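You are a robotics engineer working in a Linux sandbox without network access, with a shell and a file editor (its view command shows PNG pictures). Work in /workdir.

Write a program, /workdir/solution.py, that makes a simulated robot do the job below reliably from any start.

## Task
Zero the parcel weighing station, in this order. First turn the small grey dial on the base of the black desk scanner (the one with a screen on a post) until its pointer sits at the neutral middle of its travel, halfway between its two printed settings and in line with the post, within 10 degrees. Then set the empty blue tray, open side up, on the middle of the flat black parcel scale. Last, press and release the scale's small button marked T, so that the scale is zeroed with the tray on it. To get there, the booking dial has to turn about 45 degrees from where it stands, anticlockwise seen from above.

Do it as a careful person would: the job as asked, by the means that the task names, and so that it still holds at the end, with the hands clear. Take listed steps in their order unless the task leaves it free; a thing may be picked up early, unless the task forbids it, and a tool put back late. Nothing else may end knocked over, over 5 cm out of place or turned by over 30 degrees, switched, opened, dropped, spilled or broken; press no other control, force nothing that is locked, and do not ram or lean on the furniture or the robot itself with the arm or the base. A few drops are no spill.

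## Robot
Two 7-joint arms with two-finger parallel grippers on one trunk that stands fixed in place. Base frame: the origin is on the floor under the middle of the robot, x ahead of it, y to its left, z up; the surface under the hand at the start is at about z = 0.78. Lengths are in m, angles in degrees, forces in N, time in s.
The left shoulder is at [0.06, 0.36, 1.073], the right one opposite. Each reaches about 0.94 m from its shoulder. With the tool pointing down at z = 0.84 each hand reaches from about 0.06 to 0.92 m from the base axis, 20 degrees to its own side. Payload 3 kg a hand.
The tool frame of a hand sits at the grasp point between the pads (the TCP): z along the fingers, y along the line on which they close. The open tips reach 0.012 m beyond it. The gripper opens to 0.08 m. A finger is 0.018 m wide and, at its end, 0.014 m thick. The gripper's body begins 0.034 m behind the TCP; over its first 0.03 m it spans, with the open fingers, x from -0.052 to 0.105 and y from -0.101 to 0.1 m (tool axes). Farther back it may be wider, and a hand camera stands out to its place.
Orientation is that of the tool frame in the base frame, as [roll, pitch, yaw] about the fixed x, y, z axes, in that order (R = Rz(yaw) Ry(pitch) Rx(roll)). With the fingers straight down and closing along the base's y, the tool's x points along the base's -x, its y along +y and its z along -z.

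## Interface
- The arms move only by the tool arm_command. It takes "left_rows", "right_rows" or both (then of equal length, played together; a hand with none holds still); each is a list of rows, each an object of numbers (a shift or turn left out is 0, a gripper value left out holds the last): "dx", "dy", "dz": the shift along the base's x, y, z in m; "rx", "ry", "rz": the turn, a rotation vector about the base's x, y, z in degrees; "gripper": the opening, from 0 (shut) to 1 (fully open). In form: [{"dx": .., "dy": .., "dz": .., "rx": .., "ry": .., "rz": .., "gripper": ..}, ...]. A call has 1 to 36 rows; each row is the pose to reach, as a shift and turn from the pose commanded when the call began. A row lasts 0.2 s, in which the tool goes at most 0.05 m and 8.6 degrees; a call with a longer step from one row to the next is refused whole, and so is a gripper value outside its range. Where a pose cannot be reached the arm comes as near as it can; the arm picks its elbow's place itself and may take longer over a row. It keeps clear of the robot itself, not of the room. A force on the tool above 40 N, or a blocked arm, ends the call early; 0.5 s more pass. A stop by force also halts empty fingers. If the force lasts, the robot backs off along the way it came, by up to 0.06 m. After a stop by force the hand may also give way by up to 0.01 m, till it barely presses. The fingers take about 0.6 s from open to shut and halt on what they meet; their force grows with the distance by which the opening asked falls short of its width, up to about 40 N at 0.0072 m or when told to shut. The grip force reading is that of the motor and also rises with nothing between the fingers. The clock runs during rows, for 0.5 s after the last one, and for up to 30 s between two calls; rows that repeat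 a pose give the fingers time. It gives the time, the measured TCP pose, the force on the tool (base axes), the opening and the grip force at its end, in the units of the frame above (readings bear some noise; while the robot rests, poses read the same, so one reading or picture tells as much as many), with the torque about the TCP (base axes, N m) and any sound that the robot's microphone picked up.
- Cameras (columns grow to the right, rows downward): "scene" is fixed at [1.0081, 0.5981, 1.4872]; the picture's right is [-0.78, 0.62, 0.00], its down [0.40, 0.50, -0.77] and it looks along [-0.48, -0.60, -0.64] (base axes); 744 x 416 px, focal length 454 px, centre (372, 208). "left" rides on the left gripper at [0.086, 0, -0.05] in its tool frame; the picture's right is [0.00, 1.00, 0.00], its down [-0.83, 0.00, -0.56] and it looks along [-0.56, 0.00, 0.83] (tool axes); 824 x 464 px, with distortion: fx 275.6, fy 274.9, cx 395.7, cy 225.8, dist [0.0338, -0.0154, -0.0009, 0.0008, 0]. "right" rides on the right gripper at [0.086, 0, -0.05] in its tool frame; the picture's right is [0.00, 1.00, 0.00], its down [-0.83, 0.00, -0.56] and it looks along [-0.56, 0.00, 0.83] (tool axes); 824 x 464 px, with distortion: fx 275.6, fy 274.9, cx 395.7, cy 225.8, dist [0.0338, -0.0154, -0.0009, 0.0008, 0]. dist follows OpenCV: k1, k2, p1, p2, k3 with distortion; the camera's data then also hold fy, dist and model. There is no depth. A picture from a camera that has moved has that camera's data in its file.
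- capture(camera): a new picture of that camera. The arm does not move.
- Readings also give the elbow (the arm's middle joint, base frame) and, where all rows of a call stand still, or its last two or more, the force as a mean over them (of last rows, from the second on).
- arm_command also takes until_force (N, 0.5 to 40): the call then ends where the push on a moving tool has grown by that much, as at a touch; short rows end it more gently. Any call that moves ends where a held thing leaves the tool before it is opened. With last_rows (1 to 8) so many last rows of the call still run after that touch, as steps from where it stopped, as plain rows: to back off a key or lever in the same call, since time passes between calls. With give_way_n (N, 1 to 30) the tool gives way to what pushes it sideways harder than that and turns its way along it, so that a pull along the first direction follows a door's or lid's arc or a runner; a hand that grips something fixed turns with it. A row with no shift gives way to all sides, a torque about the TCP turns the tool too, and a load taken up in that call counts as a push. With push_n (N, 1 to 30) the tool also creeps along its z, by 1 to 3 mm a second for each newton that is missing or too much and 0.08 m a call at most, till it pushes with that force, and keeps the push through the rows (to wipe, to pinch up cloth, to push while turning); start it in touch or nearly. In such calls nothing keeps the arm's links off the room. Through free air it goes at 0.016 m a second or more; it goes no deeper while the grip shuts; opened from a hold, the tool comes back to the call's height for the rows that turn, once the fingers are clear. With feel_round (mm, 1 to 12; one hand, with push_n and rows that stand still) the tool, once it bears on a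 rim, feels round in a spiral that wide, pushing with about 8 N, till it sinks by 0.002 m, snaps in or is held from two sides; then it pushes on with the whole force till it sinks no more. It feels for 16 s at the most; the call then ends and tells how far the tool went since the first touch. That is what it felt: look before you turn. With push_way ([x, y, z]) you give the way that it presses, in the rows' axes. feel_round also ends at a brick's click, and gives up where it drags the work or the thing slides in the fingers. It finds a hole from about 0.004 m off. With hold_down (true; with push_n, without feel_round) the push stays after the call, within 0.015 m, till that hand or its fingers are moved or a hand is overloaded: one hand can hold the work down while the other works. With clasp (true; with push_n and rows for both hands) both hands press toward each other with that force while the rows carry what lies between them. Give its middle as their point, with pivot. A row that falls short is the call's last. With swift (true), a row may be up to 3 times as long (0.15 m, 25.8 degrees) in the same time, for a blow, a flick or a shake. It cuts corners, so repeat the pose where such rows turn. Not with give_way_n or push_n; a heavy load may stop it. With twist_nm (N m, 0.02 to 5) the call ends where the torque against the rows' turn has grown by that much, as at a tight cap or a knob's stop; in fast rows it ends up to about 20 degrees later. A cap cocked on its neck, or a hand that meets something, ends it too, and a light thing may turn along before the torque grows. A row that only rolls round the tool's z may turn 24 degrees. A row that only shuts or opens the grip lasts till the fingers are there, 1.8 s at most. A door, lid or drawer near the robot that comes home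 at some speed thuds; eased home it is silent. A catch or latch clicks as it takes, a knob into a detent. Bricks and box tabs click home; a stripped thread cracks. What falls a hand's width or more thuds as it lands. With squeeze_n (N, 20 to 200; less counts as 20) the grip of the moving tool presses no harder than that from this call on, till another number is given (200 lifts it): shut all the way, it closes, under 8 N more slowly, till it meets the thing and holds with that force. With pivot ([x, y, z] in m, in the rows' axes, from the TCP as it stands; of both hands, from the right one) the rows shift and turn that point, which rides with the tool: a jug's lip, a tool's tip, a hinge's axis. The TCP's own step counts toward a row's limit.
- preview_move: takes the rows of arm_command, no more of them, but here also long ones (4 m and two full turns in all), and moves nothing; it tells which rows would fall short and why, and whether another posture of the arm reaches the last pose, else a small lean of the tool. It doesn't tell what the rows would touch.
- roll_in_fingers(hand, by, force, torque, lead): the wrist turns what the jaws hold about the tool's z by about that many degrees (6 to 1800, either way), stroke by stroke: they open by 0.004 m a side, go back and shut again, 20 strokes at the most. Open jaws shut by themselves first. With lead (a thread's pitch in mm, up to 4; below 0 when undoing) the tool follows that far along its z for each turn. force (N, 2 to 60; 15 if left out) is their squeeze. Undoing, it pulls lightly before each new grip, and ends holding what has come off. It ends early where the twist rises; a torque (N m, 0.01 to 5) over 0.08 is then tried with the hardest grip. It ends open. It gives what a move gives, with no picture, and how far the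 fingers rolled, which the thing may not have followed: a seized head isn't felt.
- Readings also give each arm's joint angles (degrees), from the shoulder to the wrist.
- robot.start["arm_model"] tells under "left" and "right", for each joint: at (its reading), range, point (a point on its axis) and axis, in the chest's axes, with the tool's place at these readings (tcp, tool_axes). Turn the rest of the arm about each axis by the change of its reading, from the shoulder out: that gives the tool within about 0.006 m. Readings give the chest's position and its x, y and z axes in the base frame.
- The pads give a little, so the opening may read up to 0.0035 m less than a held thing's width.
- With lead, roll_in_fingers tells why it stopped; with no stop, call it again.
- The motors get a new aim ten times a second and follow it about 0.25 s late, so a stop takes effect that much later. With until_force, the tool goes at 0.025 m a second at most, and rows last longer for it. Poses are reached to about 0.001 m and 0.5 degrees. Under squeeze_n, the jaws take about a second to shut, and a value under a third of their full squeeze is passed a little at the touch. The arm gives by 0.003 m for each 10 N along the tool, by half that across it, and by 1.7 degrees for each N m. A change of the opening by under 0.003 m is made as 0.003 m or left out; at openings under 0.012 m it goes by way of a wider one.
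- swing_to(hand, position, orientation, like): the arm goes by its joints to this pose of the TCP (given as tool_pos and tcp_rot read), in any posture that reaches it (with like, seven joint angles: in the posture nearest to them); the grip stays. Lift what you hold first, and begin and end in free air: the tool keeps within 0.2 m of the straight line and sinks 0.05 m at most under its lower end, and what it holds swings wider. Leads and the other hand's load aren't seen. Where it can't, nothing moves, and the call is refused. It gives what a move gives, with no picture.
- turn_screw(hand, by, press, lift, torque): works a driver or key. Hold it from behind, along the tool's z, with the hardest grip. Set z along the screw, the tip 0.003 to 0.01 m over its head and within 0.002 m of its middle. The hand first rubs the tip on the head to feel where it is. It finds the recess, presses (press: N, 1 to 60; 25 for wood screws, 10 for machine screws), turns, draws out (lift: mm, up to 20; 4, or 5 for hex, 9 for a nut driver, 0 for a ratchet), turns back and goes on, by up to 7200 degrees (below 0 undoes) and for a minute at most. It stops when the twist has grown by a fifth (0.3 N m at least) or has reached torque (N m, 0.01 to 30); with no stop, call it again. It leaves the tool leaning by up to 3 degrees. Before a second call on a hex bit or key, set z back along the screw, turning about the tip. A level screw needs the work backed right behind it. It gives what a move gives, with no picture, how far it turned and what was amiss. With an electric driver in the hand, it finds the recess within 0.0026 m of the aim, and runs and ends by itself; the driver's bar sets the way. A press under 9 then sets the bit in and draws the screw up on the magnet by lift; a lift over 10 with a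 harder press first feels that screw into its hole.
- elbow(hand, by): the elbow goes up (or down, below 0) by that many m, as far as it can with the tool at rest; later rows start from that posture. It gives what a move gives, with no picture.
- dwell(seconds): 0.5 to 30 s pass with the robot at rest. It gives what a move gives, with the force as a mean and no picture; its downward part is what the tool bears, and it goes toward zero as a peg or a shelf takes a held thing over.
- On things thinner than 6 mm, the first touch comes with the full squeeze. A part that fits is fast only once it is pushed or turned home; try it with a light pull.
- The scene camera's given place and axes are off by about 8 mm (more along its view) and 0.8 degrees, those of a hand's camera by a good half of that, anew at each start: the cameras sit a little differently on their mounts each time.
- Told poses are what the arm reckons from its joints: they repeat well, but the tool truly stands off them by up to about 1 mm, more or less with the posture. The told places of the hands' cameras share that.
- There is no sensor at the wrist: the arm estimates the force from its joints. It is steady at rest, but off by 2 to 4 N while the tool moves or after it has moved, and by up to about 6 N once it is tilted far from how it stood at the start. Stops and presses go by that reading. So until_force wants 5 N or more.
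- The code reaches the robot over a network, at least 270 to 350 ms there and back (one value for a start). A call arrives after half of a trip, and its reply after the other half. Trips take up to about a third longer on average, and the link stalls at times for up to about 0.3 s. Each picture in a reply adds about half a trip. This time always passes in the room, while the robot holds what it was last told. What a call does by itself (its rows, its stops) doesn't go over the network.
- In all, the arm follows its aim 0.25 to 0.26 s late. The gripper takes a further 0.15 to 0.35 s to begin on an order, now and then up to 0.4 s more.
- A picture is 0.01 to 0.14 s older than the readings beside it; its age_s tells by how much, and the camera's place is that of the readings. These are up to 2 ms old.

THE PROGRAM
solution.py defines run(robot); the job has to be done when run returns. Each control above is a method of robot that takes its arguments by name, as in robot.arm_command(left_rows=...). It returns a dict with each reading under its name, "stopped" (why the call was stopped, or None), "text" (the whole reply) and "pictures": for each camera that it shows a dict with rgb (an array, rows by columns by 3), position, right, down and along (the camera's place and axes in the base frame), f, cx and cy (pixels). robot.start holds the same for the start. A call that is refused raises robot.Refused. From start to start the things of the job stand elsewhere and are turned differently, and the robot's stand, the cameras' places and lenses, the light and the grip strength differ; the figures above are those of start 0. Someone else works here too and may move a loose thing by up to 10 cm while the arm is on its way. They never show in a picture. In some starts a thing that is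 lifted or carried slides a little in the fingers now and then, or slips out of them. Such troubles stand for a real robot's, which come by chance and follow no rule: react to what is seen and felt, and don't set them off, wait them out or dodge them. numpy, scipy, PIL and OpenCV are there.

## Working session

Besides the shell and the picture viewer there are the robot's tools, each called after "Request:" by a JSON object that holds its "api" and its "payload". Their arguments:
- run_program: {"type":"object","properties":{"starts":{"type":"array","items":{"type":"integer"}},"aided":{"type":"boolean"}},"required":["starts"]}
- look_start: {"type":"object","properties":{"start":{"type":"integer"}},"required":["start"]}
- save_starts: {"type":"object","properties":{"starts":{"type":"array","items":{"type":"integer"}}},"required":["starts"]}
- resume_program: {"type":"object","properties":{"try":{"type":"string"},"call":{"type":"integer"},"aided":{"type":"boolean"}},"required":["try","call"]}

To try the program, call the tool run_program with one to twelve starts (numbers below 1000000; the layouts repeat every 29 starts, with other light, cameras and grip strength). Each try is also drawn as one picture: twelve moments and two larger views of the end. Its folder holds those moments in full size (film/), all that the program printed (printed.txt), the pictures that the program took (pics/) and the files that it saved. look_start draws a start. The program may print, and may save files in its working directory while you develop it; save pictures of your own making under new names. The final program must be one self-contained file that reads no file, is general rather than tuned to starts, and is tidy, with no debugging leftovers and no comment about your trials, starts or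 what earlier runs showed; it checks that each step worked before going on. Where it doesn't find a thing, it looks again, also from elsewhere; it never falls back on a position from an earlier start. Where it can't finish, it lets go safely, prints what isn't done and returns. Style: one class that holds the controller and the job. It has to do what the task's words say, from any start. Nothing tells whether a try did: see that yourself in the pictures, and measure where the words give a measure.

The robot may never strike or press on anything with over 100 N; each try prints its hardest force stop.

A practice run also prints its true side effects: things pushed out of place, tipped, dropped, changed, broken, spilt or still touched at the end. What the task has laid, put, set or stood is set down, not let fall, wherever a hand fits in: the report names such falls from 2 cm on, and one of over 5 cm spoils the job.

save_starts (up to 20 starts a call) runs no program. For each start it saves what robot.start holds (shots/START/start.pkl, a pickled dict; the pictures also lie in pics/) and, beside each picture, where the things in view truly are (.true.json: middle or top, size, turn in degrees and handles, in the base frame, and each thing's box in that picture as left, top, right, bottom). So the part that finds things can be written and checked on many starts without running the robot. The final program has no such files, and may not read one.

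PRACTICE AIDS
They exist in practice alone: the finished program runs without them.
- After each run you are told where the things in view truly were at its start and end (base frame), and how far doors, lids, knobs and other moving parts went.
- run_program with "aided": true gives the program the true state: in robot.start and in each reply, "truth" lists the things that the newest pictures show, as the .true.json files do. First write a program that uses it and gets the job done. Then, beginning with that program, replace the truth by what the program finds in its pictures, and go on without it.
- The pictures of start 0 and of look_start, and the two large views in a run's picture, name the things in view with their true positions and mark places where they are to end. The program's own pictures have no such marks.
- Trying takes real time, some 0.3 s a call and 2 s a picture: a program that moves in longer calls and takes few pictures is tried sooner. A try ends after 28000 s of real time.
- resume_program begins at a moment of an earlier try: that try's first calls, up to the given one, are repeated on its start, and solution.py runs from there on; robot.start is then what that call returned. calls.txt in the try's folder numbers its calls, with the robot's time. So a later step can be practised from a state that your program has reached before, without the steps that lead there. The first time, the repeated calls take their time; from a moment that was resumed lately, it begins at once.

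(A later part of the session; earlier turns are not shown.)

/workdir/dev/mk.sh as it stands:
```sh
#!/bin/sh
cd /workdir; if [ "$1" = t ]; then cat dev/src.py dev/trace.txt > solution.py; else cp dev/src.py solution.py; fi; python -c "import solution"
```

Request:
{"api": "run_program", "payload": {"starts": [2,17,144], "aided": true}}

```text
start 2: the program ran to its end; ended at 125 s after 71 calls; force stops 0; side effects: none; picture: runs/030_start2/film.png
truly, at the start (base frame, m): booking dial middle [0.965, 0.23, 0.819], turned to 45.0 degrees (shut -45.0, open 45.0); weighing tray middle [0.365, -0.17, 0.795], turned -175.0 degrees; parcel scale pan top [0.738, 0.23, 0.808], turned -90.0 degrees; parcel scale tare button middle [0.605, 0.149, 0.809], slid to -0.0 (shut 0.0, open 0.002); ink pad middle [0.693, -0.11, 0.787], turned -90.0 degrees; rubber stamp middle [0.72, 0.02, 0.819], turned -90.0 degrees; ink pad lid middle [0.766, -0.11, 0.784], turned to 178.0 degrees (shut 0.0, open 178.0); delivery card middle [0.58, -0.01, 0.78], turned -90.0 degrees; print key middle [0.898, -0.05, 0.858], slid to -0.0 (shut 0.0, open 0.003); printer power switch middle [0.897, 0.03, 0.859], turned to -12.0 degrees (shut -12.0, open 12.0); stained parcel middle [0.39, 0.05, 0.832], turned -90.0 degrees; printer lid latch middle [0.933, -0.055, 0.864], slid to -0.0 (shut 0.0, open 0.006); scanner trigger middle [0.959, -0.2, 0.885], slid to -0.0 (shut 0.0, open 0.004); hand scanner middle [0.961, -0.2, 0.866], turned -90.0 degrees; mailing bag middle [0.615, 0.491, 0.793], turned -164.0 degrees; label printer middle [0.946, -0.01, 0.82], turned -90.0 degrees
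truly, at the end (base frame, m): booking dial middle [0.965, 0.23, 0.819], turned to -0.5 degrees (shut -45.0, open 45.0); weighing tray middle [0.738, 0.23, 0.823], turned 90.0 degrees; parcel scale pan top [0.738, 0.23, 0.808], turned -90.0 degrees; parcel scale tare button middle [0.605, 0.149, 0.809], slid to -0.0 (shut 0.0, open 0.002); parcel scale middle [0.72, 0.23, 0.794], turned -90.0 degrees; rubber stamp middle [0.72, 0.02, 0.819], turned -90.0 degrees; delivery card middle [0.58, -0.01, 0.78], turned -90.0 degrees; stained parcel middle [0.39, 0.05, 0.832], turned -90.0 degrees; mailing bag middle [0.615, 0.491, 0.793], turned -164.0 degrees; printer power switch middle [0.897, 0.03, 0.859], turned to -12.0 degrees (shut -12.0, open 12.0); desk scanner middle [0.889, 0.23, 1.032], turned -90.0 degrees; ink pad middle [0.693, -0.11, 0.787], turned -90.0 degrees; clear key middle [0.975, 0.135, 0.813], slid to -0.0 (shut 0.0, open 0.003); print key middle [0.898, -0.05, 0.858], slid to -0.0 (shut 0.0, open 0.003); ink pad lid middle [0.766, -0.11, 0.784], turned to 178.0 degrees (shut 0.0, open 178.0); label printer middle [0.946, -0.01, 0.82], turned -90.0 degrees
truly, parts that move: booking dial turns from -45 (shut) to 45 (open) degrees: 45 at the start, -0.5 to 45 on the way, -0.5 at the end; parcel scale tare button slides from 0 (shut) to 2 (open) mm: -0 at the start, -0 to 1.4 on the way, -0 at the end; ink pad lid turns from 0 (shut) to 178 (open) degrees: 178 at the start, 178 to 178 on the way, 178 at the end; print key slides from 0 (shut) to 3 (open) mm: -0 at the start, -0 to -0 on the way, -0 at the end; printer power switch turns from -12 (shut) to 12 (open) degrees: -12 at the start, -12 to -12 on the way, -12 at the end; printer lid latch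 slides from 0 (shut) to 6 (open) mm: -0 at the start, -0 to -0 on the way, -0 at the end; scanner trigger slides from 0 (shut) to 4 (open) mm: -0 at the start, -0 to -0 on the way, -0 at the end; scanner power switch turns from -12 (shut) to 12 (open) degrees: -12 at the start, -12 to -12 on the way, -12 at the end
The dial's pointer is 0.2 degrees from its middle.
Tray at [ 0.364 -0.171] 5, grip 185 [0.    0.086] -0.03 obst 3610
The tray is 1 mm from the middle of the scale, and the display reads 0 g.

start 17: the program ran to its end; ended at 129 s after 72 calls; force stops 0; side effects: none; picture: runs/030_start17/film.png
truly, at the start (base frame, m): booking dial middle [0.915, 0.23, 0.819], turned to 45.0 degrees (shut -45.0, open 45.0); weighing tray middle [0.297, -0.223, 0.795], turned -3.0 degrees; parcel scale pan top [0.688, 0.23, 0.808], turned -90.0 degrees; parcel scale tare button middle [0.555, 0.149, 0.809], slid to -0.0 (shut 0.0, open 0.002); ink pad middle [0.643, -0.11, 0.787], turned -90.0 degrees; delivery card middle [0.53, -0.01, 0.78], turned -90.0 degrees; mailing bag middle [0.565, 0.491, 0.793], turned -164.0 degrees; stained parcel middle [0.34, 0.05, 0.832], turned -90.0 degrees; rubber stamp middle [0.67, 0.02, 0.819], turned -90.0 degrees; ink pad lid middle [0.716, -0.11, 0.784], turned to 178.0 degrees (shut 0.0, open 178.0); parcel scale middle [0.67, 0.23, 0.794], turned -90.0 degrees; print key middle [0.848, -0.05, 0.858], slid to -0.0 (shut 0.0, open 0.003); desk scanner middle [0.839, 0.23, 1.032], turned -90.0 degrees
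truly, at the end (base frame, m): booking dial middle [0.915, 0.23, 0.819], turned to 1.0 degrees (shut -45.0, open 45.0); weighing tray middle [0.687, 0.229, 0.823], turned -90.0 degrees; parcel scale pan top [0.688, 0.23, 0.808], turned -90.0 degrees; parcel scale tare button middle [0.555, 0.149, 0.809], slid to -0.0 (shut 0.0, open 0.002); parcel scale middle [0.67, 0.23, 0.794], turned -90.0 degrees; rubber stamp middle [0.67, 0.02, 0.819], turned -90.0 degrees; delivery card middle [0.53, -0.01, 0.78], turned -90.0 degrees; stained parcel middle [0.34, 0.05, 0.832], turned -90.0 degrees; mailing bag middle [0.565, 0.491, 0.793], turned -164.0 degrees; printer power switch middle [0.847, 0.03, 0.859], turned to -12.0 degrees (shut -12.0, open 12.0); desk scanner middle [0.839, 0.23, 1.032], turned -90.0 degrees; ink pad middle [0.643, -0.11, 0.787], turned -90.0 degrees; clear key middle [0.925, 0.135, 0.813], slid to -0.0 (shut 0.0, open 0.003); print key middle [0.848, -0.05, 0.858], slid to -0.0 (shut 0.0, open 0.003); ink pad lid middle [0.716, -0.11, 0.784], turned to 178.0 degrees (shut 0.0, open 178.0); scanner power switch middle [0.925, 0.325, 0.814], turned to -12.0 degrees (shut -12.0, open 12.0)
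truly, parts that move: booking dial turns from -45 (shut) to 45 (open) degrees: 45 at the start, 1 to 45 on the way, 1 at the end; parcel scale tare button slides from 0 (shut) to 2 (open) mm: -0 at the start, -0 to 1.4 on the way, -0 at the end; ink pad lid turns from 0 (shut) to 178 (open) degrees: 178 at the start, 178 to 178 on the way, 178 at the end; print key slides from 0 (shut) to 3 (open) mm: -0 at the start, -0 to -0 on the way, -0 at the end; printer power switch turns from -12 (shut) to 12 (open) degrees: -12 at the start, -12 to -12 on the way, -12 at the end; clear key slides from 0 (shut) to 3 (open) mm: -0 at the start, -0 to -0 on the way, -0 at the end; scanner power switch turns from -12 (shut) to 12 (open) degrees: -12 at the start, -12 to -12 on the way, -12 at the end; printer lid latch slides from 0 (shut) to 6 (open) mm: -0 at the start, -0 to -0 on the way, -0 at the end
The dial's pointer is -1.0 degrees from its middle.
Tray at [ 0.297 -0.225] 177, grip 177 [0.    0.086] -0.06 obst 3658
The tray is 3 mm from the middle of the scale, and the display reads 0 g.

start 144: the program ran to its end; ended at 155 s after 88 calls; force stops 0; side effects: none; picture: runs/030_start144/film.png
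truly, at the start (base frame, m): booking dial middle [0.915, 0.18, 0.819], turned to 45.0 degrees (shut -45.0, open 45.0); weighing tray middle [0.279, -0.199, 0.795], turned 90.0 degrees; parcel scale pan top [0.688, 0.18, 0.808], turned -90.0 degrees; parcel scale tare button middle [0.555, 0.099, 0.809], slid to -0.0 (shut 0.0, open 0.002); print key middle [0.848, -0.1, 0.858], slid to -0.0 (shut 0.0, open 0.003); parcel scale middle [0.67, 0.18, 0.794], turned -90.0 degrees; ink pad middle [0.643, -0.16, 0.787], turned -90.0 degrees; rubber stamp middle [0.67, -0.03, 0.819], turned -90.0 degrees; printer lid latch middle [0.883, -0.105, 0.864], slid to -0.0 (shut 0.0, open 0.006); ink pad lid middle [0.716, -0.16, 0.784], turned to 178.0 degrees (shut 0.0, open 178.0); mailing bag middle [0.565, 0.441, 0.793], turned -164.0 degrees; printer power switch middle [0.847, -0.02, 0.859], turned to -12.0 degrees (shut -12.0, open 12.0); scanner trigger middle [0.909, -0.25, 0.885], slid to -0.0 (shut 0.0, open 0.004); hand scanner middle [0.911, -0.25, 0.866], turned -90.0 degrees; delivery card middle [0.53, -0.06, 0.78], turned -90.0 degrees; stained parcel middle [0.34, 0.0, 0.832], turned -90.0 degrees
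truly, at the end (base frame, m): booking dial middle [0.915, 0.18, 0.819], turned to 1.9 degrees (shut -45.0, open 45.0); weighing tray middle [0.687, 0.183, 0.823], turned 90.0 degrees; parcel scale pan top [0.688, 0.18, 0.808], turned -90.0 degrees; parcel scale tare button middle [0.555, 0.099, 0.809], slid to -0.0 (shut 0.0, open 0.002); parcel scale middle [0.67, 0.18, 0.794], turned -90.0 degrees; rubber stamp middle [0.67, -0.03, 0.819], turned -90.0 degrees; delivery card middle [0.53, -0.06, 0.78], turned -90.0 degrees; stained parcel middle [0.34, 0.0, 0.832], turned -90.0 degrees; mailing bag middle [0.565, 0.441, 0.793], turned -164.0 degrees; printer power switch middle [0.847, -0.02, 0.859], turned to -12.0 degrees (shut -12.0, open 12.0); desk scanner middle [0.839, 0.18, 1.032], turned -90.0 degrees; ink pad middle [0.643, -0.16, 0.787], turned -90.0 degrees; clear key middle [0.925, 0.085, 0.813], slid to -0.0 (shut 0.0, open 0.003); print key middle [0.848, -0.1, 0.858], slid to -0.0 (shut 0.0, open 0.003); scanner power switch middle [0.924, 0.275, 0.814], turned to -12.0 degrees (shut -12.0, open 12.0); ink pad lid middle [0.716, -0.16, 0.784], turned to 178.0 degrees (shut 0.0, open 178.0)
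truly, parts that move: booking dial turns from -45 (shut) to 45 (open) degrees: 45 at the start, 1.9 to 45 on the way, 1.9 at the end; parcel scale tare button slides from 0 (shut) to 2 (open) mm: -0 at the start, -0 to 1.5 on the way, -0 at the end; print key slides from 0 (shut) to 3 (open) mm: -0 at the start, -0 to -0 on the way, -0 at the end; printer lid latch slides from 0 (shut) to 6 (open) mm: -0 at the start, -0 to -0 on the way, -0 at the end; ink pad lid turns from 0 (shut) to 178 (open) degrees: 178 at the start, 178 to 178 on the way, 178 at the end; printer power switch turns from -12 (shut) to 12 (open) degrees: -12 at the start, -12 to -12 on the way, -12 at the end; scanner trigger slides from 0 (shut) to 4 (open) mm: -0 at the start, -0 to -0 on the way, -0 at the end; scanner power switch turns from -12 (shut) to 12 (open) degrees: -12 at the start, -12 to -12 on the way, -12 at the end
The dial's pointer is -2.1 degrees from its middle.
Tray at [ 0.278 -0.2  ] 90, grip 90 [ 0.    -0.086] 0.30 obst 3568
The tray has slipped in the fingers.
Tray at [ 0.277 -0.2  ] 90, grip 90 [ 0.    -0.086] 0.30 obst 3568
The tray is 4 mm from the middle of the scale, and the display reads 0 g.
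```

```bash
cd /workdir && cat dev/tr.py; sed -n 41,78p runs/030_start144/trace.txt | sed -E 's/ q \[[^]]*\]//; s/[][(),]//g' | cut -c1-230; echo; sed -n 41,60p runs/030_start17/trace.txt | sed -E 's/ q \[[^]]*\]//; s/[][(),]//g' | cut -c1-230
```

```text
import sys,re
for l in open(f'/workdir/runs/{sys.argv[1]}/trace.txt').readlines()[int(sys.argv[2]) if len(sys.argv)>2 else 0:int(sys.argv[3]) if len(sys.argv)>3 else None]:
    l=re.sub(r' q \[.*?\]','',l); l=re.sub(r' T \[.*?\]','',l); l=re.sub(r'(stopped in row \d+)[^\[]*',r'\1 ',l,count=1); l=re.sub(r'"stopped in row[^"]*"','',l)
    print(l.strip()[:260])
41 72.5 0.3642 -0.2002 0.7979 179.9 -0.3 90.1 F -0.6 0.8 1.9 T -0.29 -0.13 0.07 w 0.0481 None  0.279 -0.199 0.795 90.0 0 0.78 0.81 0.53 -0.06 -90.0
42 74.6 0.3642 -0.2002 0.798 179.9 -0.3 90.1 F -0.9 0.7 1.8 T -0.51 -0.12 0.03 w 0.0023 None  0.278 -0.2 0.795 90.0 0 0.78 0.81 0.53 -0.06 -90.0
43 76.3 0.364 -0.2011 0.8232 -179.9 0.1 90.1 F -0.9 0.8 -1.8 T -0.26 -0.28 -0.12 w 0.0023 None  0.278 -0.201 0.82 90.0 0 0.804 0.836 0.53 -0.06 -90.0
44 77.5 0.3647 -0.2003 0.8585 -179.8 0.1 90.1 F 0.5 -0.6 -3.0 T 0.06 -0.03 0.06 w 0.0083 None  0.285 -0.199 0.822 90.0 19 0.778 0.867 0.53 -0.06 -90.0
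45 78.6 0.3645 -0.2006 0.8582 -179.9 0.0 90.1 F -0.1 -0.4 -2.7 T 0.03 -0.09 0.02 w 0.0081 None  0.285 -0.2 0.822 90.0 19 0.778 0.867 0.53 -0.06 -90.0
46 82.7 0.3641 -0.2002 0.8013 -179.8 0.1 89.7 F 0.1 0.4 1.6 T -0.25 0.02 0.11 w 0.0029 stopped in row 16 left hand: the force on the tool changed by as much as was asked; the commanded pose now lies on the row's line as far along 
47 84.7 0.3639 -0.2002 0.7983 179.4 0.0 89.7 F -1.0 0.5 1.9 T -0.09 -0.08 0.21 w 0.0398 None  0.278 -0.199 0.795 90.0 0 0.78 0.81 0.53 -0.06 -90.0
48 86.4 0.364 -0.2003 0.8478 -179.9 0.0 89.7 F 0.5 -1.5 -0.1 T 0.2 0.12 0.07 w 0.0398 None  0.278 -0.199 0.795 90.0 0 0.78 0.81 0.53 -0.06 -90.0
49 87.9 0.364 -0.2 0.9301 -179.9 0.1 89.7 F 0.7 -0.3 0.8 T -0.01 0.14 0.14 w 0.0398 None  0.278 -0.199 0.795 90.0 0 0.78 0.81 0.53 -0.06 -90.0
50 89.8 0.3396 -0.2001 0.9305 179.7 -24.2 90.4 F 0.6 0.3 1.8 T -0.16 0.23 0.0 w 0.0798 None  0.278 -0.199 0.795 90.0 0 0.78 0.81 0.53 -0.06 -90.0
51 91.7 0.3404 -0.2003 1.1006 -179.5 -23.8 89.5 F -0.5 -0.5 0.6 T -0.03 -0.02 0.13 w 0.0798 None  0.278 -0.199 0.795 90.0 0 0.78 0.81 0.53 -0.06 -90.0
52 capture 0.278 -0.199 0.795 90.0 0 0.78 0.81 0.53 -0.06 -90.0
53 94.7 0.3403 -0.2 0.9291 179.6 -24.0 89.9 F -0.3 -0.2 2.3 T -0.11 0.16 0.25 w 0.0798 None  0.278 -0.199 0.795 90.0 0 0.78 0.81 0.53 -0.06 -90.0
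54 96.3 0.3629 -0.2009 0.9305 -179.9 0.2 90.0 F -0.6 0.4 0.6 T -0.04 -0.07 0.0 w 0.0478 None  0.278 -0.199 0.795 90.0 0 0.78 0.81 0.53 -0.06 -90.0
55 100.7 0.3629 -0.2001 0.8444 -179.9 0.2 90.0 F 0.2 1.6 2.1 T -0.25 -0.07 0.02 w 0.0478 None  0.278 -0.199 0.795 90.0 0 0.78 0.81 0.53 -0.06 -90.0
56 capture 0.278 -0.199 0.795 90.0 0 0.78 0.81 0.53 -0.06 -90.0
57 104.1 0.3629 -0.2008 0.7974 179.8 -0.2 89.5 F -0.5 0.9 2.7 T -0.19 -0.14 -0.01 w 0.0478 None  0.278 -0.199 0.795 90.0 0 0.78 0.81 0.53 -0.06 -90.0
58 106.2 0.3631 -0.2004 0.7976 180.0 -0.4 89.5 F -0.7 1.0 2.4 T -0.26 -0.18 0.0 w 0.0023 None  0.277 -0.199 0.795 90.0 0 0.78 0.81 0.53 -0.06 -90.0
59 107.8 0.3634 -0.2 0.8229 -180.0 0.0 90.1 F -0.1 0.7 -1.1 T -0.21 -0.15 -0.06 w 0.0023 None  0.277 -0.199 0.82 90.0 0 0.804 0.836 0.53 -0.06 -90.0
60 109.1 0.3634 -0.2001 0.858 -180.0 -0.1 90.1 F -0.6 0.6 -0.9 T -0.17 -0.33 0.03 w 0.0023 None  0.277 -0.199 0.855 90.0 0 0.839 0.871 0.53 -0.06 -90.0
61 110.4 0.3626 -0.2007 0.895 -180.0 -0.1 90.1 F 1.0 0.3 -2.5 T -0.05 -0.13 0.12 w 0.0023 None  0.277 -0.2 0.892 90.0 0 0.876 0.908 0.53 -0.06 -90.0
62 111.6 0.3631 -0.2002 0.9298 -179.9 0.3 89.6 F -0.5 -1.1 -0.4 T 0.07 -0.19 0.03 w 0.0023 None  0.277 -0.199 0.927 90.0 1 0.911 0.944 0.53 -0.06 -90.0
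63 112.9 0.406 -0.1969 0.93 180.0 0.2 90.0 F -0.3 0.3 1.5 T -0.19 -0.18 0.16 w 0.0023 None  0.32 -0.196 0.927 90.0 1 0.911 0.944 0.53 -0.06 -90.0
64 114.2 0.4471 -0.1924 0.9294 180.0 0.2 90.0 F 0.1 0.8 -0.6 T -0.15 -0.21 0.11 w 0.0023 None  0.361 -0.191 0.926 90.0 1 0.91 0.943 0.53 -0.06 -90.0
65 115.4 0.4903 -0.1882 0.9303 -179.9 0.2 90.0 F -1.6 0.2 -1.0 T -0.11 -0.29 0.07 w 0.0023 None  0.404 -0.187 0.928 90.0 1 0.911 0.944 0.53 -0.06 -90.0
66 116.7 0.5315 -0.1853 0.9296 180.0 0.2 90.0 F -1.8 0.3 -0.1 T 0.02 -0.43 0.08 w 0.0023 None  0.446 -0.184 0.927 90.0 1 0.91 0.943 0.53 -0.06 -90.0
67 117.9 0.573 -0.1812 0.93 179.9 0.0 90.4 F -2.0 0.1 0.3 T -0.15 -0.28 -0.01 w 0.0023 None  0.487 -0.181 0.927 90.0 0 0.911 0.943 0.53 -0.06 -90.0
68 119.2 0.6163 -0.1771 0.9298 179.9 0.0 90.4 F -0.3 0.8 -1.2 T -0.09 -0.15 -0.05 w 0.0023 None  0.531 -0.177 0.927 90.0 0 0.91 0.943 0.53 -0.06 -90.0
69 120.4 0.6162 -0.1279 0.9304 179.9 0.1 90.4 F -0.6 -0.6 -0.3 T -0.01 -0.26 0.06 w 0.0023 None  0.531 -0.128 0.927 90.0 1 0.911 0.944 0.53 -0.06 -90.0
70 121.7 0.6155 -0.0783 0.9298 -179.8 0.0 90.4 F -1.0 1.3 -1.7 T -0.19 -0.33 0.04 w 0.0023 None  0.53 -0.078 0.927 90.0 0 0.912 0.943 0.53 -0.06 -90.0
71 122.9 0.6146 -0.0285 0.9297 180.0 -0.1 90.8 F -0.3 0.4 -0.2 T -0.04 -0.3 0.02 w 0.0023 None  0.529 -0.029 0.927 91.0 0 0.911 0.943 0.53 -0.06 -90.0
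72 125.2 0.6131 0.1309 0.9303 180.0 -0.1 90.8 F -1.7 -0.3 -0.6 T -0.06 -0.32 -0.02 w 0.0023 None  0.527 0.13 0.927 91.0 0 0.911 0.943 0.53 -0.06 -90.0
73 127.4 0.7736 0.1832 0.9305 -179.9 0.2 90.3 F -0.1 1.3 -1.6 T -0.23 -0.2 -0.05 w 0.0023 None  0.688 0.184 0.928 90.0 1 0.911 0.944
74 129.3 0.7728 0.1824 0.8674 -179.9 0.1 90.2 F -0.9 2.0 -0.4 T -0.28 -0.28 0.05 w 0.0023 None  0.687 0.183 0.865 90.0 0 0.848 0.881
75 133.1 0.7728 0.1824 0.8255 179.9 -0.3 90.2 F 1.4 0.1 1.7 T 0.14 0.18 0.02 w 0.0023 stopped in row 12 left hand: the force on the tool changed by as much as was asked; the commanded pose now lies on the row's line as far along a
76 135.2 0.7728 0.1824 0.8255 179.9 -0.3 90.2 F 1.1 0.1 1.4 T -0.04 0.12 0.03 w 0.0403 None  0.687 0.183 0.823 90.0 0 0.808 0.838
77 136.8 0.7723 0.1827 0.8746 179.9 -0.3 90.2 F -0.9 0.1 -0.8 T -0.11 -0.14 0.06 w 0.0403 None  0.687 0.183 0.823 90.0 0 0.808 0.838
78 138.1 0.7722 0.1822 0.9304 179.9 -0.4 90.2 F 0.6 0.8 -0.6 T -0.12 0.05 0.11 w 0.0403 None  0.687 0.183 0.823 90.0 0 0.808 0.838

41 75.4 0.2931 -0.3111 0.7975 -179.7 0.0 176.9 F 0.1 0.8 0.5 T -0.18 0.0 -0.04 w 0.0477 None  0.297 -0.223 0.795 -3.0 0 0.78 0.81 0.53 -0.01 -90.0
42 77.4 0.2929 -0.3113 0.7979 179.9 0.2 176.9 F -0.2 -1.5 -0.1 T -0.11 -0.05 0.01 w 0.0023 None  0.297 -0.225 0.795 -3.0 0 0.78 0.81 0.53 -0.01 -90.0
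43 79.1 0.2927 -0.311 0.8222 179.9 -0.1 176.9 F 0.4 1.9 -4.0 T -0.43 0.05 -0.11 w 0.0023 None  0.297 -0.225 0.819 -3.0 0 0.803 0.835 0.53 -0.01 -90.0
44 80.3 0.2917 -0.3109 0.8585 179.9 -0.1 176.9 F 1.4 0.3 -3.6 T -0.16 0.02 -0.11 w 0.0023 None  0.296 -0.225 0.856 -3.0 0 0.84 0.871 0.53 -0.01 -90.0
45 81.6 0.2923 -0.3114 0.8941 -179.9 -0.1 176.9 F 2.2 1.5 -5.2 T -0.31 0.21 -0.1 w 0.0023 None  0.296 -0.225 0.891 -3.0 0 0.875 0.907 0.53 -0.01 -90.0
46 83.0 0.2928 -0.3109 0.9303 -179.9 -0.1 176.9 F 3.6 1.3 -1.4 T -0.5 0.41 0.02 w 0.0023 None  0.297 -0.225 0.927 -3.0 0 0.911 0.943 0.53 -0.01 -90.0
47 84.7 0.3297 -0.2848 0.93 -179.9 -0.1 155.5 F 1.1 0.4 -1.8 T -0.37 0.11 -0.1 w 0.0023 None  0.365 -0.206 0.927 -24.0 0 0.91 0.943 0.53 -0.01 -90.0
48 86.4 0.3662 -0.2578 0.9298 179.8 0.1 133.5 F 2.0 0.7 -2.0 T -0.31 0.2 -0.05 w 0.0023 None  0.428 -0.198 0.927 -46.0 0 0.912 0.943 0.53 -0.01 -90.0
49 88.0 0.4031 -0.2326 0.9303 179.9 0.0 111.4 F 1.3 1.0 -3.2 T -0.33 0.21 -0.14 w 0.0023 None  0.483 -0.2 0.927 -68.0 0 0.911 0.943 0.53 -0.01 -90.0
50 89.7 0.4402 -0.2051 0.9297 -179.8 0.0 89.7 F 1.8 1.7 -1.4 T -0.38 0.22 -0.18 w 0.0023 None  0.526 -0.205 0.926 -90.0 1 0.91 0.942 0.53 -0.01 -90.0
51 91.0 0.4403 -0.1599 0.9312 -179.8 0.0 89.7 F 3.9 2.0 -2.9 T -0.22 0.4 -0.06 w 0.0023 None  0.526 -0.16 0.927 -90.0 0 0.911 0.944 0.53 -0.01 -90.0
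52 92.2 0.4406 -0.1158 0.9286 179.7 0.0 89.7 F 0.2 0.1 -1.4 T -0.16 -0.03 -0.03 w 0.0023 None  0.526 -0.115 0.926 -90.0 0 0.91 0.941 0.53 -0.01 -90.0
53 93.4 0.4404 -0.0705 0.9298 179.9 0.0 89.7 F 3.6 0.4 -2.4 T -0.07 0.44 -0.15 w 0.0023 None  0.526 -0.07 0.927 -90.0 0 0.911 0.942 0.53 -0.01 -90.0
54 94.7 0.4407 -0.0258 0.9307 179.9 0.0 89.7 F 2.4 0.3 -2.0 T -0.1 0.22 -0.06 w 0.0023 None  0.526 -0.025 0.928 -90.0 0 0.912 0.943 0.53 -0.01 -90.0
55 95.9 0.4401 0.02 0.9292 -179.9 0.0 89.7 F 0.5 -0.5 -3.1 T 0.07 0.03 -0.06 w 0.0023 None  0.526 0.02 0.926 -90.0 0 0.909 0.942 0.53 -0.01 -90.0
56 98.2 0.4414 0.1784 0.9302 -179.7 0.0 90.1 F 2.7 0.0 -2.3 T -0.18 0.24 -0.02 w 0.0023 None  0.527 0.179 0.927 -90.0 1 0.91 0.943 0.53 -0.01 -90.0
57 100.5 0.6019 0.2289 0.9299 179.7 0.0 90.0 F 1.4 1.9 -3.4 T -0.33 0.24 -0.14 w 0.0023 None  0.687 0.23 0.927 -90.0 0 0.911 0.943 0.53 -0.01 -90.0
58 102.4 0.6012 0.2287 0.868 179.9 0.0 89.5 F 1.9 2.6 -3.0 T -0.39 0.27 0.02 w 0.0023 None  0.687 0.229 0.865 -90.0 0 0.849 0.88 0.53 -0.01 -90.0
59 105.9 0.6017 0.229 0.8259 -180.0 0.2 89.5 F 1.9 1.5 0.9 T -0.53 0.16 -0.08 w 0.0023 stopped in row 12 left hand: the force on the tool changed by as much as was asked; the commanded pose now lies on the row's line as far along 
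60 108.3 0.6017 0.229 0.8259 -179.7 -0.2 89.5 F 2.5 1.0 0.8 T -0.31 0.22 0.04 w 0.0403 None  0.687 0.229 0.823 -90.0 0 0.808 0.838 0.53 -0.01 -90.0
```

```bash
cd /workdir && sed -n 39,78p runs/029_start17/calls.txt | tr '\n' ';'; echo; sed -n 39,62p runs/029_start2/calls.txt | tr '\n' ';'; cat > solution.py <<'E'
def run(robot):
    L = robot.start
    print(L["t"], L["left_tool_pos"], L["left_tcp_rot"], "w", L["left_gripper_width"], "gf", L["left_grip_force"], L["stopped"],
          [(t["centre"], t["yaw"], t["tilt"], t["foot_top_z"]) for t in L.get("truth", []) if t["name"] == "weighing tray"])
E
```

```text
39 73.1 s arm_command;40 73.5 s capture;41 76.5 s arm_command;42 78.5 s arm_command;43 80.2 s arm_command;44 81.5 s arm_command;45 82.8 s arm_command;46 84.1 s arm_command;47 87.7 s arm_command;48 92.1 s arm_command;49 94.2 s arm_command;50 95.8 s arm_command;51 97.3 s arm_command;52 100.8 s arm_command;53 102.7 s arm_command;54 103.0 s capture;55 105.5 s arm_command;56 108.9 s arm_command;57 113.2 s arm_command;58 113.6 s capture;59 116.6 s arm_command;60 119.3 s arm_command;61 120.9 s arm_command;62 122.0 s arm_command;63 124.5 s arm_command;64 126.5 s arm_command;65 128.2 s arm_command;66 129.6 s arm_command;67 133.1 s arm_command;68 134.9 s arm_command;69 135.3 s capture;70 137.8 s arm_command;71 141.2 s arm_command;72 145.5 s arm_command;73 145.8 s capture;74 148.9 s arm_command;75 151.5 s arm_command;76 153.0 s arm_command;77 154.0 s arm_command;78 156.1 s arm_command;
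39 71.0 s arm_command;40 71.4 s capture;41 74.4 s arm_command;42 76.9 s arm_command;43 78.5 s arm_command;44 79.7 s arm_command;45 80.9 s arm_command;46 82.2 s arm_command;47 83.8 s arm_command;48 85.7 s arm_command;49 86.9 s arm_command;50 88.4 s arm_command;51 90.5 s arm_command;52 92.1 s arm_command;53 95.1 s arm_command;54 96.7 s arm_command;55 97.0 s capture;56 99.6 s arm_command;57 102.6 s arm_command;58 106.9 s arm_command;59 107.2 s capture;60 110.2 s arm_command;61 112.8 s arm_command;62 114.2 s arm_command;
```

Request:
{"api": "resume_program", "payload": {"try": "029_start17", "call": 46, "aided": true}}

```text
start 17: the program ran to its end; ended at 84 s after 0 calls; force stops 0; side effects: weigh tray is still touched; picture: runs/031_start17/film.png
truly, at the start (base frame, m): booking dial middle [0.915, 0.23, 0.819], turned to 45.0 degrees (shut -45.0, open 45.0); weighing tray middle [0.297, -0.223, 0.795], turned -3.0 degrees; parcel scale pan top [0.688, 0.23, 0.808], turned -90.0 degrees; parcel scale tare button middle [0.555, 0.149, 0.809], slid to -0.0 (shut 0.0, open 0.002); ink pad middle [0.643, -0.11, 0.787], turned -90.0 degrees; delivery card middle [0.53, -0.01, 0.78], turned -90.0 degrees; mailing bag middle [0.565, 0.491, 0.793], turned -164.0 degrees; stained parcel middle [0.34, 0.05, 0.832], turned -90.0 degrees; rubber stamp middle [0.67, 0.02, 0.819], turned -90.0 degrees; ink pad lid middle [0.716, -0.11, 0.784], turned to 178.0 degrees (shut 0.0, open 178.0); parcel scale middle [0.67, 0.23, 0.794], turned -90.0 degrees; print key middle [0.848, -0.05, 0.858], slid to -0.0 (shut 0.0, open 0.003); desk scanner middle [0.839, 0.23, 1.032], turned -90.0 degrees
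truly, at the end (base frame, m): booking dial middle [0.915, 0.23, 0.819], turned to -1.7 degrees (shut -45.0, open 45.0); weighing tray middle [0.297, -0.226, 0.92], turned -3.0 degrees; parcel scale pan top [0.688, 0.23, 0.808], turned -90.0 degrees; parcel scale tare button middle [0.555, 0.149, 0.809], slid to -0.0 (shut 0.0, open 0.002); stained parcel middle [0.34, 0.05, 0.832], turned -90.0 degrees; delivery card middle [0.53, -0.01, 0.78], turned -90.0 degrees; ink pad middle [0.643, -0.11, 0.787], turned -90.0 degrees
truly, parts that move: booking dial turns from -45 (shut) to 45 (open) degrees: 45 at the start, -1.7 to 45 on the way, -1.7 at the end; parcel scale tare button slides from 0 (shut) to 2 (open) mm: -0 at the start, -0 to -0 on the way, -0 at the end; ink pad lid turns from 0 (shut) to 178 (open) degrees: 178 at the start, 178 to 178 on the way, 178 at the end; print key slides from 0 (shut) to 3 (open) mm: -0 at the start, -0 to -0 on the way, -0 at the end; printer power switch turns from -12 (shut) to 12 (open) degrees: -12 at the start, -12 to -12 on the way, -12 at the end; clear key slides from 0 (shut) to 3 (open) mm: -0 at the start, -0 to -0 on the way, -0 at the end; scanner power switch turns from -12 (shut) to 12 (open) degrees: -12 at the start, -12 to -12 on the way, -12 at the end; printer lid latch slides from 0 (shut) to 6 (open) mm: -0 at the start, -0 to -0 on the way, -0 at the end
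84.1 [0.2916, -0.3121, 0.9301] [179.6, 0.0, 176.9] w 0.017 gf 1.7 None [([0.297, -0.245, 0.873], -3.0, 38, [0.804, 0.943])]
```

Request:
{"api": "resume_program", "payload": {"try": "029_start17", "call": 61, "aided": true}}

```text
start 17: the program ran to its end; ended at 121 s after 0 calls; force stops 0; side effects: weigh tray is still touched; picture: runs/032_start17/film.png
truly, at the start (base frame, m): booking dial middle [0.915, 0.23, 0.819], turned to 45.0 degrees (shut -45.0, open 45.0); weighing tray middle [0.297, -0.223, 0.795], turned -3.0 degrees; parcel scale pan top [0.688, 0.23, 0.808], turned -90.0 degrees; parcel scale tare button middle [0.555, 0.149, 0.809], slid to -0.0 (shut 0.0, open 0.002); ink pad middle [0.643, -0.11, 0.787], turned -90.0 degrees; delivery card middle [0.53, -0.01, 0.78], turned -90.0 degrees; mailing bag middle [0.565, 0.491, 0.793], turned -164.0 degrees; stained parcel middle [0.34, 0.05, 0.832], turned -90.0 degrees; rubber stamp middle [0.67, 0.02, 0.819], turned -90.0 degrees; ink pad lid middle [0.716, -0.11, 0.784], turned to 178.0 degrees (shut 0.0, open 178.0); parcel scale middle [0.67, 0.23, 0.794], turned -90.0 degrees; print key middle [0.848, -0.05, 0.858], slid to -0.0 (shut 0.0, open 0.003); desk scanner middle [0.839, 0.23, 1.032], turned -90.0 degrees
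truly, at the end (base frame, m): booking dial middle [0.915, 0.23, 0.819], turned to -1.7 degrees (shut -45.0, open 45.0); weighing tray middle [0.297, -0.229, 0.82], turned -3.0 degrees; parcel scale pan top [0.688, 0.23, 0.808], turned -90.0 degrees; parcel scale tare button middle [0.555, 0.149, 0.809], slid to -0.0 (shut 0.0, open 0.002); stained parcel middle [0.34, 0.05, 0.832], turned -90.0 degrees; delivery card middle [0.53, -0.01, 0.78], turned -90.0 degrees; ink pad middle [0.643, -0.11, 0.787], turned -90.0 degrees
truly, parts that move: booking dial turns from -45 (shut) to 45 (open) degrees: 45 at the start, -1.7 to 45 on the way, -1.7 at the end; parcel scale tare button slides from 0 (shut) to 2 (open) mm: -0 at the start, -0 to -0 on the way, -0 at the end; ink pad lid turns from 0 (shut) to 178 (open) degrees: 178 at the start, 178 to 178 on the way, 178 at the end; print key slides from 0 (shut) to 3 (open) mm: -0 at the start, -0 to -0 on the way, -0 at the end
121.1 [0.2918, -0.3147, 0.8223] [-179.8, -0.2, 176.6] w 0.0023 gf 32.7 None [([0.297, -0.229, 0.82], -3.0, 0, [0.804, 0.835])]
```

Request:
{"api": "resume_program", "payload": {"try": "029_start2", "call": 47, "aided": true}}

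```text
start 2: the program ran to its end; ended at 84 s after 0 calls; force stops 0; side effects: weigh tray tipped; weigh tray is still touched; weigh tray doesn't lie flat; picture: runs/033_start2/film.png
truly, at the start (base frame, m): booking dial middle [0.965, 0.23, 0.819], turned to 45.0 degrees (shut -45.0, open 45.0); weighing tray middle [0.365, -0.17, 0.795], turned -175.0 degrees; parcel scale pan top [0.738, 0.23, 0.808], turned -90.0 degrees; parcel scale tare button middle [0.605, 0.149, 0.809], slid to -0.0 (shut 0.0, open 0.002); ink pad middle [0.693, -0.11, 0.787], turned -90.0 degrees; rubber stamp middle [0.72, 0.02, 0.819], turned -90.0 degrees; ink pad lid middle [0.766, -0.11, 0.784], turned to 178.0 degrees (shut 0.0, open 178.0); delivery card middle [0.58, -0.01, 0.78], turned -90.0 degrees; print key middle [0.898, -0.05, 0.858], slid to -0.0 (shut 0.0, open 0.003); printer power switch middle [0.897, 0.03, 0.859], turned to -12.0 degrees (shut -12.0, open 12.0); stained parcel middle [0.39, 0.05, 0.832], turned -90.0 degrees; printer lid latch middle [0.933, -0.055, 0.864], slid to -0.0 (shut 0.0, open 0.006); scanner trigger middle [0.959, -0.2, 0.885], slid to -0.0 (shut 0.0, open 0.004); hand scanner middle [0.961, -0.2, 0.866], turned -90.0 degrees; mailing bag middle [0.615, 0.491, 0.793], turned -164.0 degrees; label printer middle [0.946, -0.01, 0.82], turned -90.0 degrees
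truly, at the end (base frame, m): booking dial middle [0.965, 0.23, 0.819], turned to 1.3 degrees (shut -45.0, open 45.0); weighing tray middle [0.422, -0.175, 0.87], turned 162.0 degrees; parcel scale pan top [0.738, 0.23, 0.808], turned -90.0 degrees; parcel scale tare button middle [0.605, 0.149, 0.809], slid to -0.0 (shut 0.0, open 0.002); stained parcel middle [0.39, 0.05, 0.832], turned -90.0 degrees; delivery card middle [0.58, -0.01, 0.78], turned -90.0 degrees; ink pad middle [0.693, -0.11, 0.787], turned -90.0 degrees; ink pad lid middle [0.766, -0.11, 0.784], turned to 178.0 degrees (shut 0.0, open 178.0); rubber stamp middle [0.72, 0.02, 0.819], turned -90.0 degrees
truly, parts that move: booking dial turns from -45 (shut) to 45 (open) degrees: 45 at the start, 1.3 to 45 on the way, 1.3 at the end; parcel scale tare button slides from 0 (shut) to 2 (open) mm: -0 at the start, -0 to -0 on the way, -0 at the end; ink pad lid turns from 0 (shut) to 178 (open) degrees: 178 at the start, 178 to 178 on the way, 178 at the end; print key slides from 0 (shut) to 3 (open) mm: -0 at the start, -0 to -0 on the way, -0 at the end; printer power switch turns from -12 (shut) to 12 (open) degrees: -12 at the start, -12 to -12 on the way, -12 at the end; printer lid latch slides from 0 (shut) to 6 (open) mm: -0 at the start, -0 to -0 on the way, -0 at the end; scanner trigger slides from 0 (shut) to 4 (open) mm: -0 at the start, -0 to -0 on the way, -0 at the end; scanner power switch turns from -12 (shut) to 12 (open) degrees: -12 at the start, -12 to -12 on the way, -12 at the end
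83.8 [0.4014, -0.2306, 0.9303] [179.9, 0.4, 162.0] w 0.0113 gf 45.3 None [([0.422, -0.175, 0.87], 162.0, 53, [0.785, 0.955])]
```

```bash
cd /workdir && sh dev/mk.sh && cp dev/src.py dev/src_v4.py && md5sum solution.py dev/src.py && awk 'length>120' solution.py | wc -l && tail -5 solution.py
```

```text
03cb5159aea7c8e1d3d6d1b5c4113c46  solution.py
03cb5159aea7c8e1d3d6d1b5c4113c46  dev/src.py
0
                print(f"The hand could not be taken away ({trouble}).")


def run(robot):
    WeighingStation(robot).run()
```

Request:
{"api": "run_program", "payload": {"starts": [155,156,157,158,159,160,161,162,163,164,165,166]}}

```text
start 155: the program ran to its end; ended at 127 s after 72 calls; force stops 0; side effects: none; picture: runs/034_start155/film.png
truly, at the start (base frame, m): booking dial middle [0.915, 0.13, 0.819], turned to 45.0 degrees (shut -45.0, open 45.0); weighing tray middle [0.324, -0.278, 0.795], turned -140.0 degrees; parcel scale pan top [0.688, 0.13, 0.808], turned -90.0 degrees; parcel scale tare button middle [0.555, 0.049, 0.809], slid to -0.0 (shut 0.0, open 0.002); mailing bag middle [0.565, 0.391, 0.793], turned -164.0 degrees; ink pad middle [0.643, -0.21, 0.787], turned -90.0 degrees; parcel scale middle [0.67, 0.13, 0.794], turned -90.0 degrees; ink pad lid middle [0.716, -0.21, 0.784], turned to 178.0 degrees (shut 0.0, open 178.0); rubber stamp middle [0.67, -0.08, 0.819], turned -90.0 degrees; print key middle [0.848, -0.15, 0.858], slid to -0.0 (shut 0.0, open 0.003); delivery card middle [0.53, -0.11, 0.78], turned -90.0 degrees; scanner trigger middle [0.909, -0.3, 0.885], slid to -0.0 (shut 0.0, open 0.004); hand scanner middle [0.911, -0.3, 0.866], turned -90.0 degrees; printer lid latch middle [0.883, -0.155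, 0.864], slid to -0.0 (shut 0.0, open 0.006); mailing bag middle [0.829, 0.382, 0.796], turned -104.0 degrees; desk scanner middle [0.839, 0.13, 1.032], turned -90.0 degrees
truly, at the end (base frame, m): booking dial middle [0.915, 0.13, 0.819], turned to 1.7 degrees (shut -45.0, open 45.0); weighing tray middle [0.688, 0.137, 0.823], turned -89.0 degrees; parcel scale pan top [0.688, 0.13, 0.808], turned -90.0 degrees; parcel scale tare button middle [0.555, 0.049, 0.809], slid to -0.0 (shut 0.0, open 0.002); parcel scale middle [0.67, 0.13, 0.794], turned -90.0 degrees; rubber stamp middle [0.67, -0.08, 0.819], turned -90.0 degrees; delivery card middle [0.53, -0.11, 0.78], turned -90.0 degrees; stained parcel middle [0.34, -0.05, 0.832], turned -90.0 degrees; mailing bag middle [0.565, 0.391, 0.793], turned -164.0 degrees; printer power switch middle [0.847, -0.07, 0.859], turned to -12.0 degrees (shut -12.0, open 12.0); desk scanner middle [0.839, 0.13, 1.032], turned -90.0 degrees; ink pad middle [0.643, -0.21, 0.787], turned -90.0 degrees; clear key middle [0.925, 0.035, 0.813], slid to -0.0 (shut 0.0, open 0.003); scanner power switch middle [0.925, 0.225, 0.814], turned to -12.0 degrees (shut -12.0, open 12.0); print key middle [0.848, -0.15, 0.858], slid to -0.0 (shut 0.0, open 0.003); ink pad lid middle [0.716, -0.21, 0.784], turned to 178.0 degrees (shut 0.0, open 178.0)
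truly, parts that move: booking dial turns from -45 (shut) to 45 (open) degrees: 45 at the start, 0.6 to 45 on the way, 1.7 at the end; parcel scale tare button slides from 0 (shut) to 2 (open) mm: -0 at the start, -0 to 1.5 on the way, -0 at the end; ink pad lid turns from 0 (shut) to 178 (open) degrees: 178 at the start, 178 to 178 on the way, 178 at the end; print key slides from 0 (shut) to 3 (open) mm: -0 at the start, -0 to -0 on the way, -0 at the end; scanner trigger slides from 0 (shut) to 4 (open) mm: -0 at the start, -0 to -0 on the way, -0 at the end; printer lid latch slides from 0 (shut) to 6 (open) mm: -0 at the start, -0 to -0 on the way, -0 at the end; scanner power switch turns from -12 (shut) to 12 (open) degrees: -12 at the start, -12 to -12 on the way, -12 at the end; printer power switch turns from -12 (shut) to 12 (open) degrees: -12 at the start, -12 to -12 on the way, -12 at the end
The dial's pointer is -2.2 degrees from its middle.
The tray is 6 mm from the middle of the scale, and the display reads 0 g.

start 156: the program ran to its end; ended at 123 s after 71 calls; force stops 0; side effects: none; picture: runs/034_start156/film.png
truly, at the start (base frame, m): booking dial middle [0.915, 0.23, 0.819], turned to 45.0 degrees (shut -45.0, open 45.0); weighing tray middle [0.38, -0.182, 0.795], turned 92.0 degrees; parcel scale pan top [0.688, 0.23, 0.808], turned -90.0 degrees; parcel scale tare button middle [0.555, 0.149, 0.809], slid to -0.0 (shut 0.0, open 0.002); ink pad middle [0.644, -0.11, 0.787], turned -90.0 degrees; rubber stamp middle [0.67, 0.02, 0.819], turned -90.0 degrees; delivery card middle [0.53, -0.01, 0.78], turned -90.0 degrees; ink pad lid middle [0.716, -0.11, 0.784], turned to 178.0 degrees (shut 0.0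, open 178.0); mailing bag middle [0.565, 0.491, 0.793], turned -164.0 degrees; print key middle [0.848, -0.05, 0.858], slid to -0.0 (shut 0.0, open 0.003); stained parcel middle [0.34, 0.05, 0.832], turned -90.0 degrees; printer lid latch middle [0.883, -0.055, 0.864], slid to -0.0 (shut 0.0, open 0.006); scanner trigger middle [0.909, -0.2, 0.885], slid to -0.0 (shut 0.0, open 0.004); printer power switch middle [0.847, 0.03, 0.859], turned to -12.0 degrees (shut -12.0, open 12.0); parcel scale middle [0.67, 0.23, 0.794], turned -90.0 degrees; hand scanner middle [0.912, -0.2, 0.866], turned -90.0 degrees
truly, at the end (base frame, m): booking dial middle [0.915, 0.23, 0.819], turned to 1.4 degrees (shut -45.0, open 45.0); weighing tray middle [0.688, 0.233, 0.823], turned 91.0 degrees; parcel scale pan top [0.688, 0.23, 0.808], turned -90.0 degrees; parcel scale tare button middle [0.555, 0.149, 0.809], slid to -0.0 (shut 0.0, open 0.002); parcel scale middle [0.67, 0.23, 0.794], turned -90.0 degrees; rubber stamp middle [0.67, 0.02, 0.819], turned -90.0 degrees; delivery card middle [0.53, -0.01, 0.78], turned -90.0 degrees; stained parcel middle [0.34, 0.05, 0.832], turned -90.0 degrees; mailing bag middle [0.565, 0.491, 0.793], turned -164.0 degrees; printer power switch middle [0.847, 0.03, 0.859], turned to -12.0 degrees (shut -12.0, open 12.0); desk scanner middle [0.839, 0.23, 1.032], turned -90.0 degrees; ink pad middle [0.644, -0.11, 0.787], turned -90.0 degrees; clear key middle [0.925, 0.135, 0.813], slid to -0.0 (shut 0.0, open 0.003); print key middle [0.848, -0.05, 0.858], slid to -0.0 (shut 0.0, open 0.003); scanner power switch middle [0.924, 0.325, 0.814], turned to -12.0 degrees (shut -12.0, open 12.0); ink pad lid middle [0.716, -0.11, 0.784], turned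 to 178.0 degrees (shut 0.0, open 178.0)
truly, parts that move: booking dial turns from -45 (shut) to 45 (open) degrees: 45 at the start, 1.4 to 45 on the way, 1.4 at the end; parcel scale tare button slides from 0 (shut) to 2 (open) mm: -0 at the start, -0 to 1.7 on the way, -0 at the end; ink pad lid turns from 0 (shut) to 178 (open) degrees: 178 at the start, 178 to 178 on the way, 178 at the end; print key slides from 0 (shut) to 3 (open) mm: -0 at the start, -0 to -0 on the way, -0 at the end; printer lid latch slides from 0 (shut) to 6 (open) mm: -0 at the start, -0 to -0 on the way, -0 at the end; scanner trigger slides from 0 (shut) to 4 (open) mm: -0 at the start, -0 to -0 on the way, -0 at the end; printer power switch turns from -12 (shut) to 12 (open) degrees: -12 at the start, -12 to -12 on the way, -12 at the end; clear key slides from 0 (shut) to 3 (open) mm: -0 at the start, -0 to -0 on the way, -0 at the end
The dial's pointer is -1.4 degrees from its middle.
The tray is 2 mm from the middle of the scale, and the display reads 0 g.

start 157: the program ran to its end; ended at 125 s after 71 calls; force stops 0; side effects: none; picture: runs/034_start157/film.png
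truly, at the start (base frame, m): booking dial middle [0.965, 0.18, 0.819], turned to 45.0 degrees (shut -45.0, open 45.0); weighing tray middle [0.376, -0.234, 0.795], turned -123.0 degrees; parcel scale pan top [0.738, 0.18, 0.808], turned -90.0 degrees; parcel scale tare button middle [0.605, 0.099, 0.809], slid to -0.0 (shut 0.0, open 0.002); stained parcel middle [0.39, 0.0, 0.832], turned -90.0 degrees; delivery card middle [0.58, -0.06, 0.78], turned -90.0 degrees; mailing bag middle [0.615, 0.441, 0.793], turned -164.0 degrees; ink pad middle [0.694, -0.16, 0.787], turned -90.0 degrees; rubber stamp middle [0.72, -0.03, 0.819], turned -90.0 degrees; parcel scale middle [0.72, 0.18, 0.794], turned -90.0 degrees; ink pad lid middle [0.766, -0.16, 0.784], turned to 178.0 degrees (shut 0.0, open 178.0)
truly, at the end (base frame, m): booking dial middle [0.965, 0.18, 0.819], turned to 0.3 degrees (shut -45.0, open 45.0); weighing tray middle [0.738, 0.182, 0.823], turned -89.0 degrees; parcel scale pan top [0.738, 0.18, 0.808], turned -90.0 degrees; parcel scale tare button middle [0.605, 0.099, 0.809], slid to -0.0 (shut 0.0, open 0.002); parcel scale middle [0.72, 0.18, 0.794], turned -90.0 degrees; rubber stamp middle [0.72, -0.03, 0.819], turned -90.0 degrees; delivery card middle [0.58, -0.06, 0.78], turned -90.0 degrees; stained parcel middle [0.39, 0.0, 0.832], turned -90.0 degrees; mailing bag middle [0.615, 0.441, 0.793], turned -164.0 degrees; printer power switch middle [0.897, -0.02, 0.859], turned to -12.0 degrees (shut -12.0, open 12.0); desk scanner middle [0.889, 0.18, 1.032], turned -90.0 degrees; ink pad middle [0.694, -0.16, 0.787], turned -90.0 degrees; clear key middle [0.975, 0.085, 0.813], slid to -0.0 (shut 0.0, open 0.003); print key middle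 [0.898, -0.1, 0.858], slid to -0.0 (shut 0.0, open 0.003); scanner power switch middle [0.974, 0.275, 0.814], turned to -12.0 degrees (shut -12.0, open 12.0); ink pad lid middle [0.766, -0.16, 0.784], turned to 178.0 degrees (shut 0.0, open 178.0)
truly, parts that move: booking dial turns from -45 (shut) to 45 (open) degrees: 45 at the start, 0.3 to 45 on the way, 0.3 at the end; parcel scale tare button slides from 0 (shut) to 2 (open) mm: -0 at the start, -0 to 1.5 on the way, -0 at the end; ink pad lid turns from 0 (shut) to 178 (open) degrees: 178 at the start, 178 to 178 on the way, 178 at the end; printer power switch turns from -12 (shut) to 12 (open) degrees: -12 at the start, -12 to -12 on the way, -12 at the end; scanner power switch turns from -12 (shut) to 12 (open) degrees: -12 at the start, -12 to -12 on the way, -12 at the end; clear key slides from 0 (shut) to 3 (open) mm: -0 at the start, -0 to -0 on the way, -0 at the end; print key slides from 0 (shut) to 3 (open) mm: -0 at the start, -0 to -0 on the way, -0 at the end; printer lid latch slides from 0 (shut) to 6 (open) mm: -0 at the start, -0 to -0 on the way, -0 at the end
The dial's pointer is -0.4 degrees from its middle.
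The tray is 1 mm from the middle of the scale, and the display reads 0 g.

start 158: the program ran to its end; ended at 135 s after 79 calls; force stops 0; side effects: none; picture: runs/034_start158/film.png
truly, at the start (base frame, m): booking dial middle [0.965, 0.18, 0.819], turned to 45.0 degrees (shut -45.0, open 45.0); weighing tray middle [0.357, -0.234, 0.795], turned 69.0 degrees; parcel scale pan top [0.738, 0.18, 0.808], turned -90.0 degrees; parcel scale tare button middle [0.605, 0.099, 0.809], slid to -0.0 (shut 0.0, open 0.002); ink pad middle [0.693, -0.16, 0.787], turned -90.0 degrees; stained parcel middle [0.39, 0.0, 0.832], turned -90.0 degrees; mailing bag middle [0.615, 0.441, 0.793], turned -164.0 degrees; delivery card middle [0.58, -0.06, 0.78], turned -90.0 degrees; parcel scale middle [0.72, 0.18, 0.794], turned -90.0 degrees; rubber stamp middle [0.72, -0.03, 0.819], turned -90.0 degrees; ink pad lid middle [0.766, -0.16, 0.784], turned to 178.0 degrees (shut 0.0, open 178.0); print key middle [0.898, -0.1, 0.858], slid to -0.0 (shut 0.0, open 0.003)
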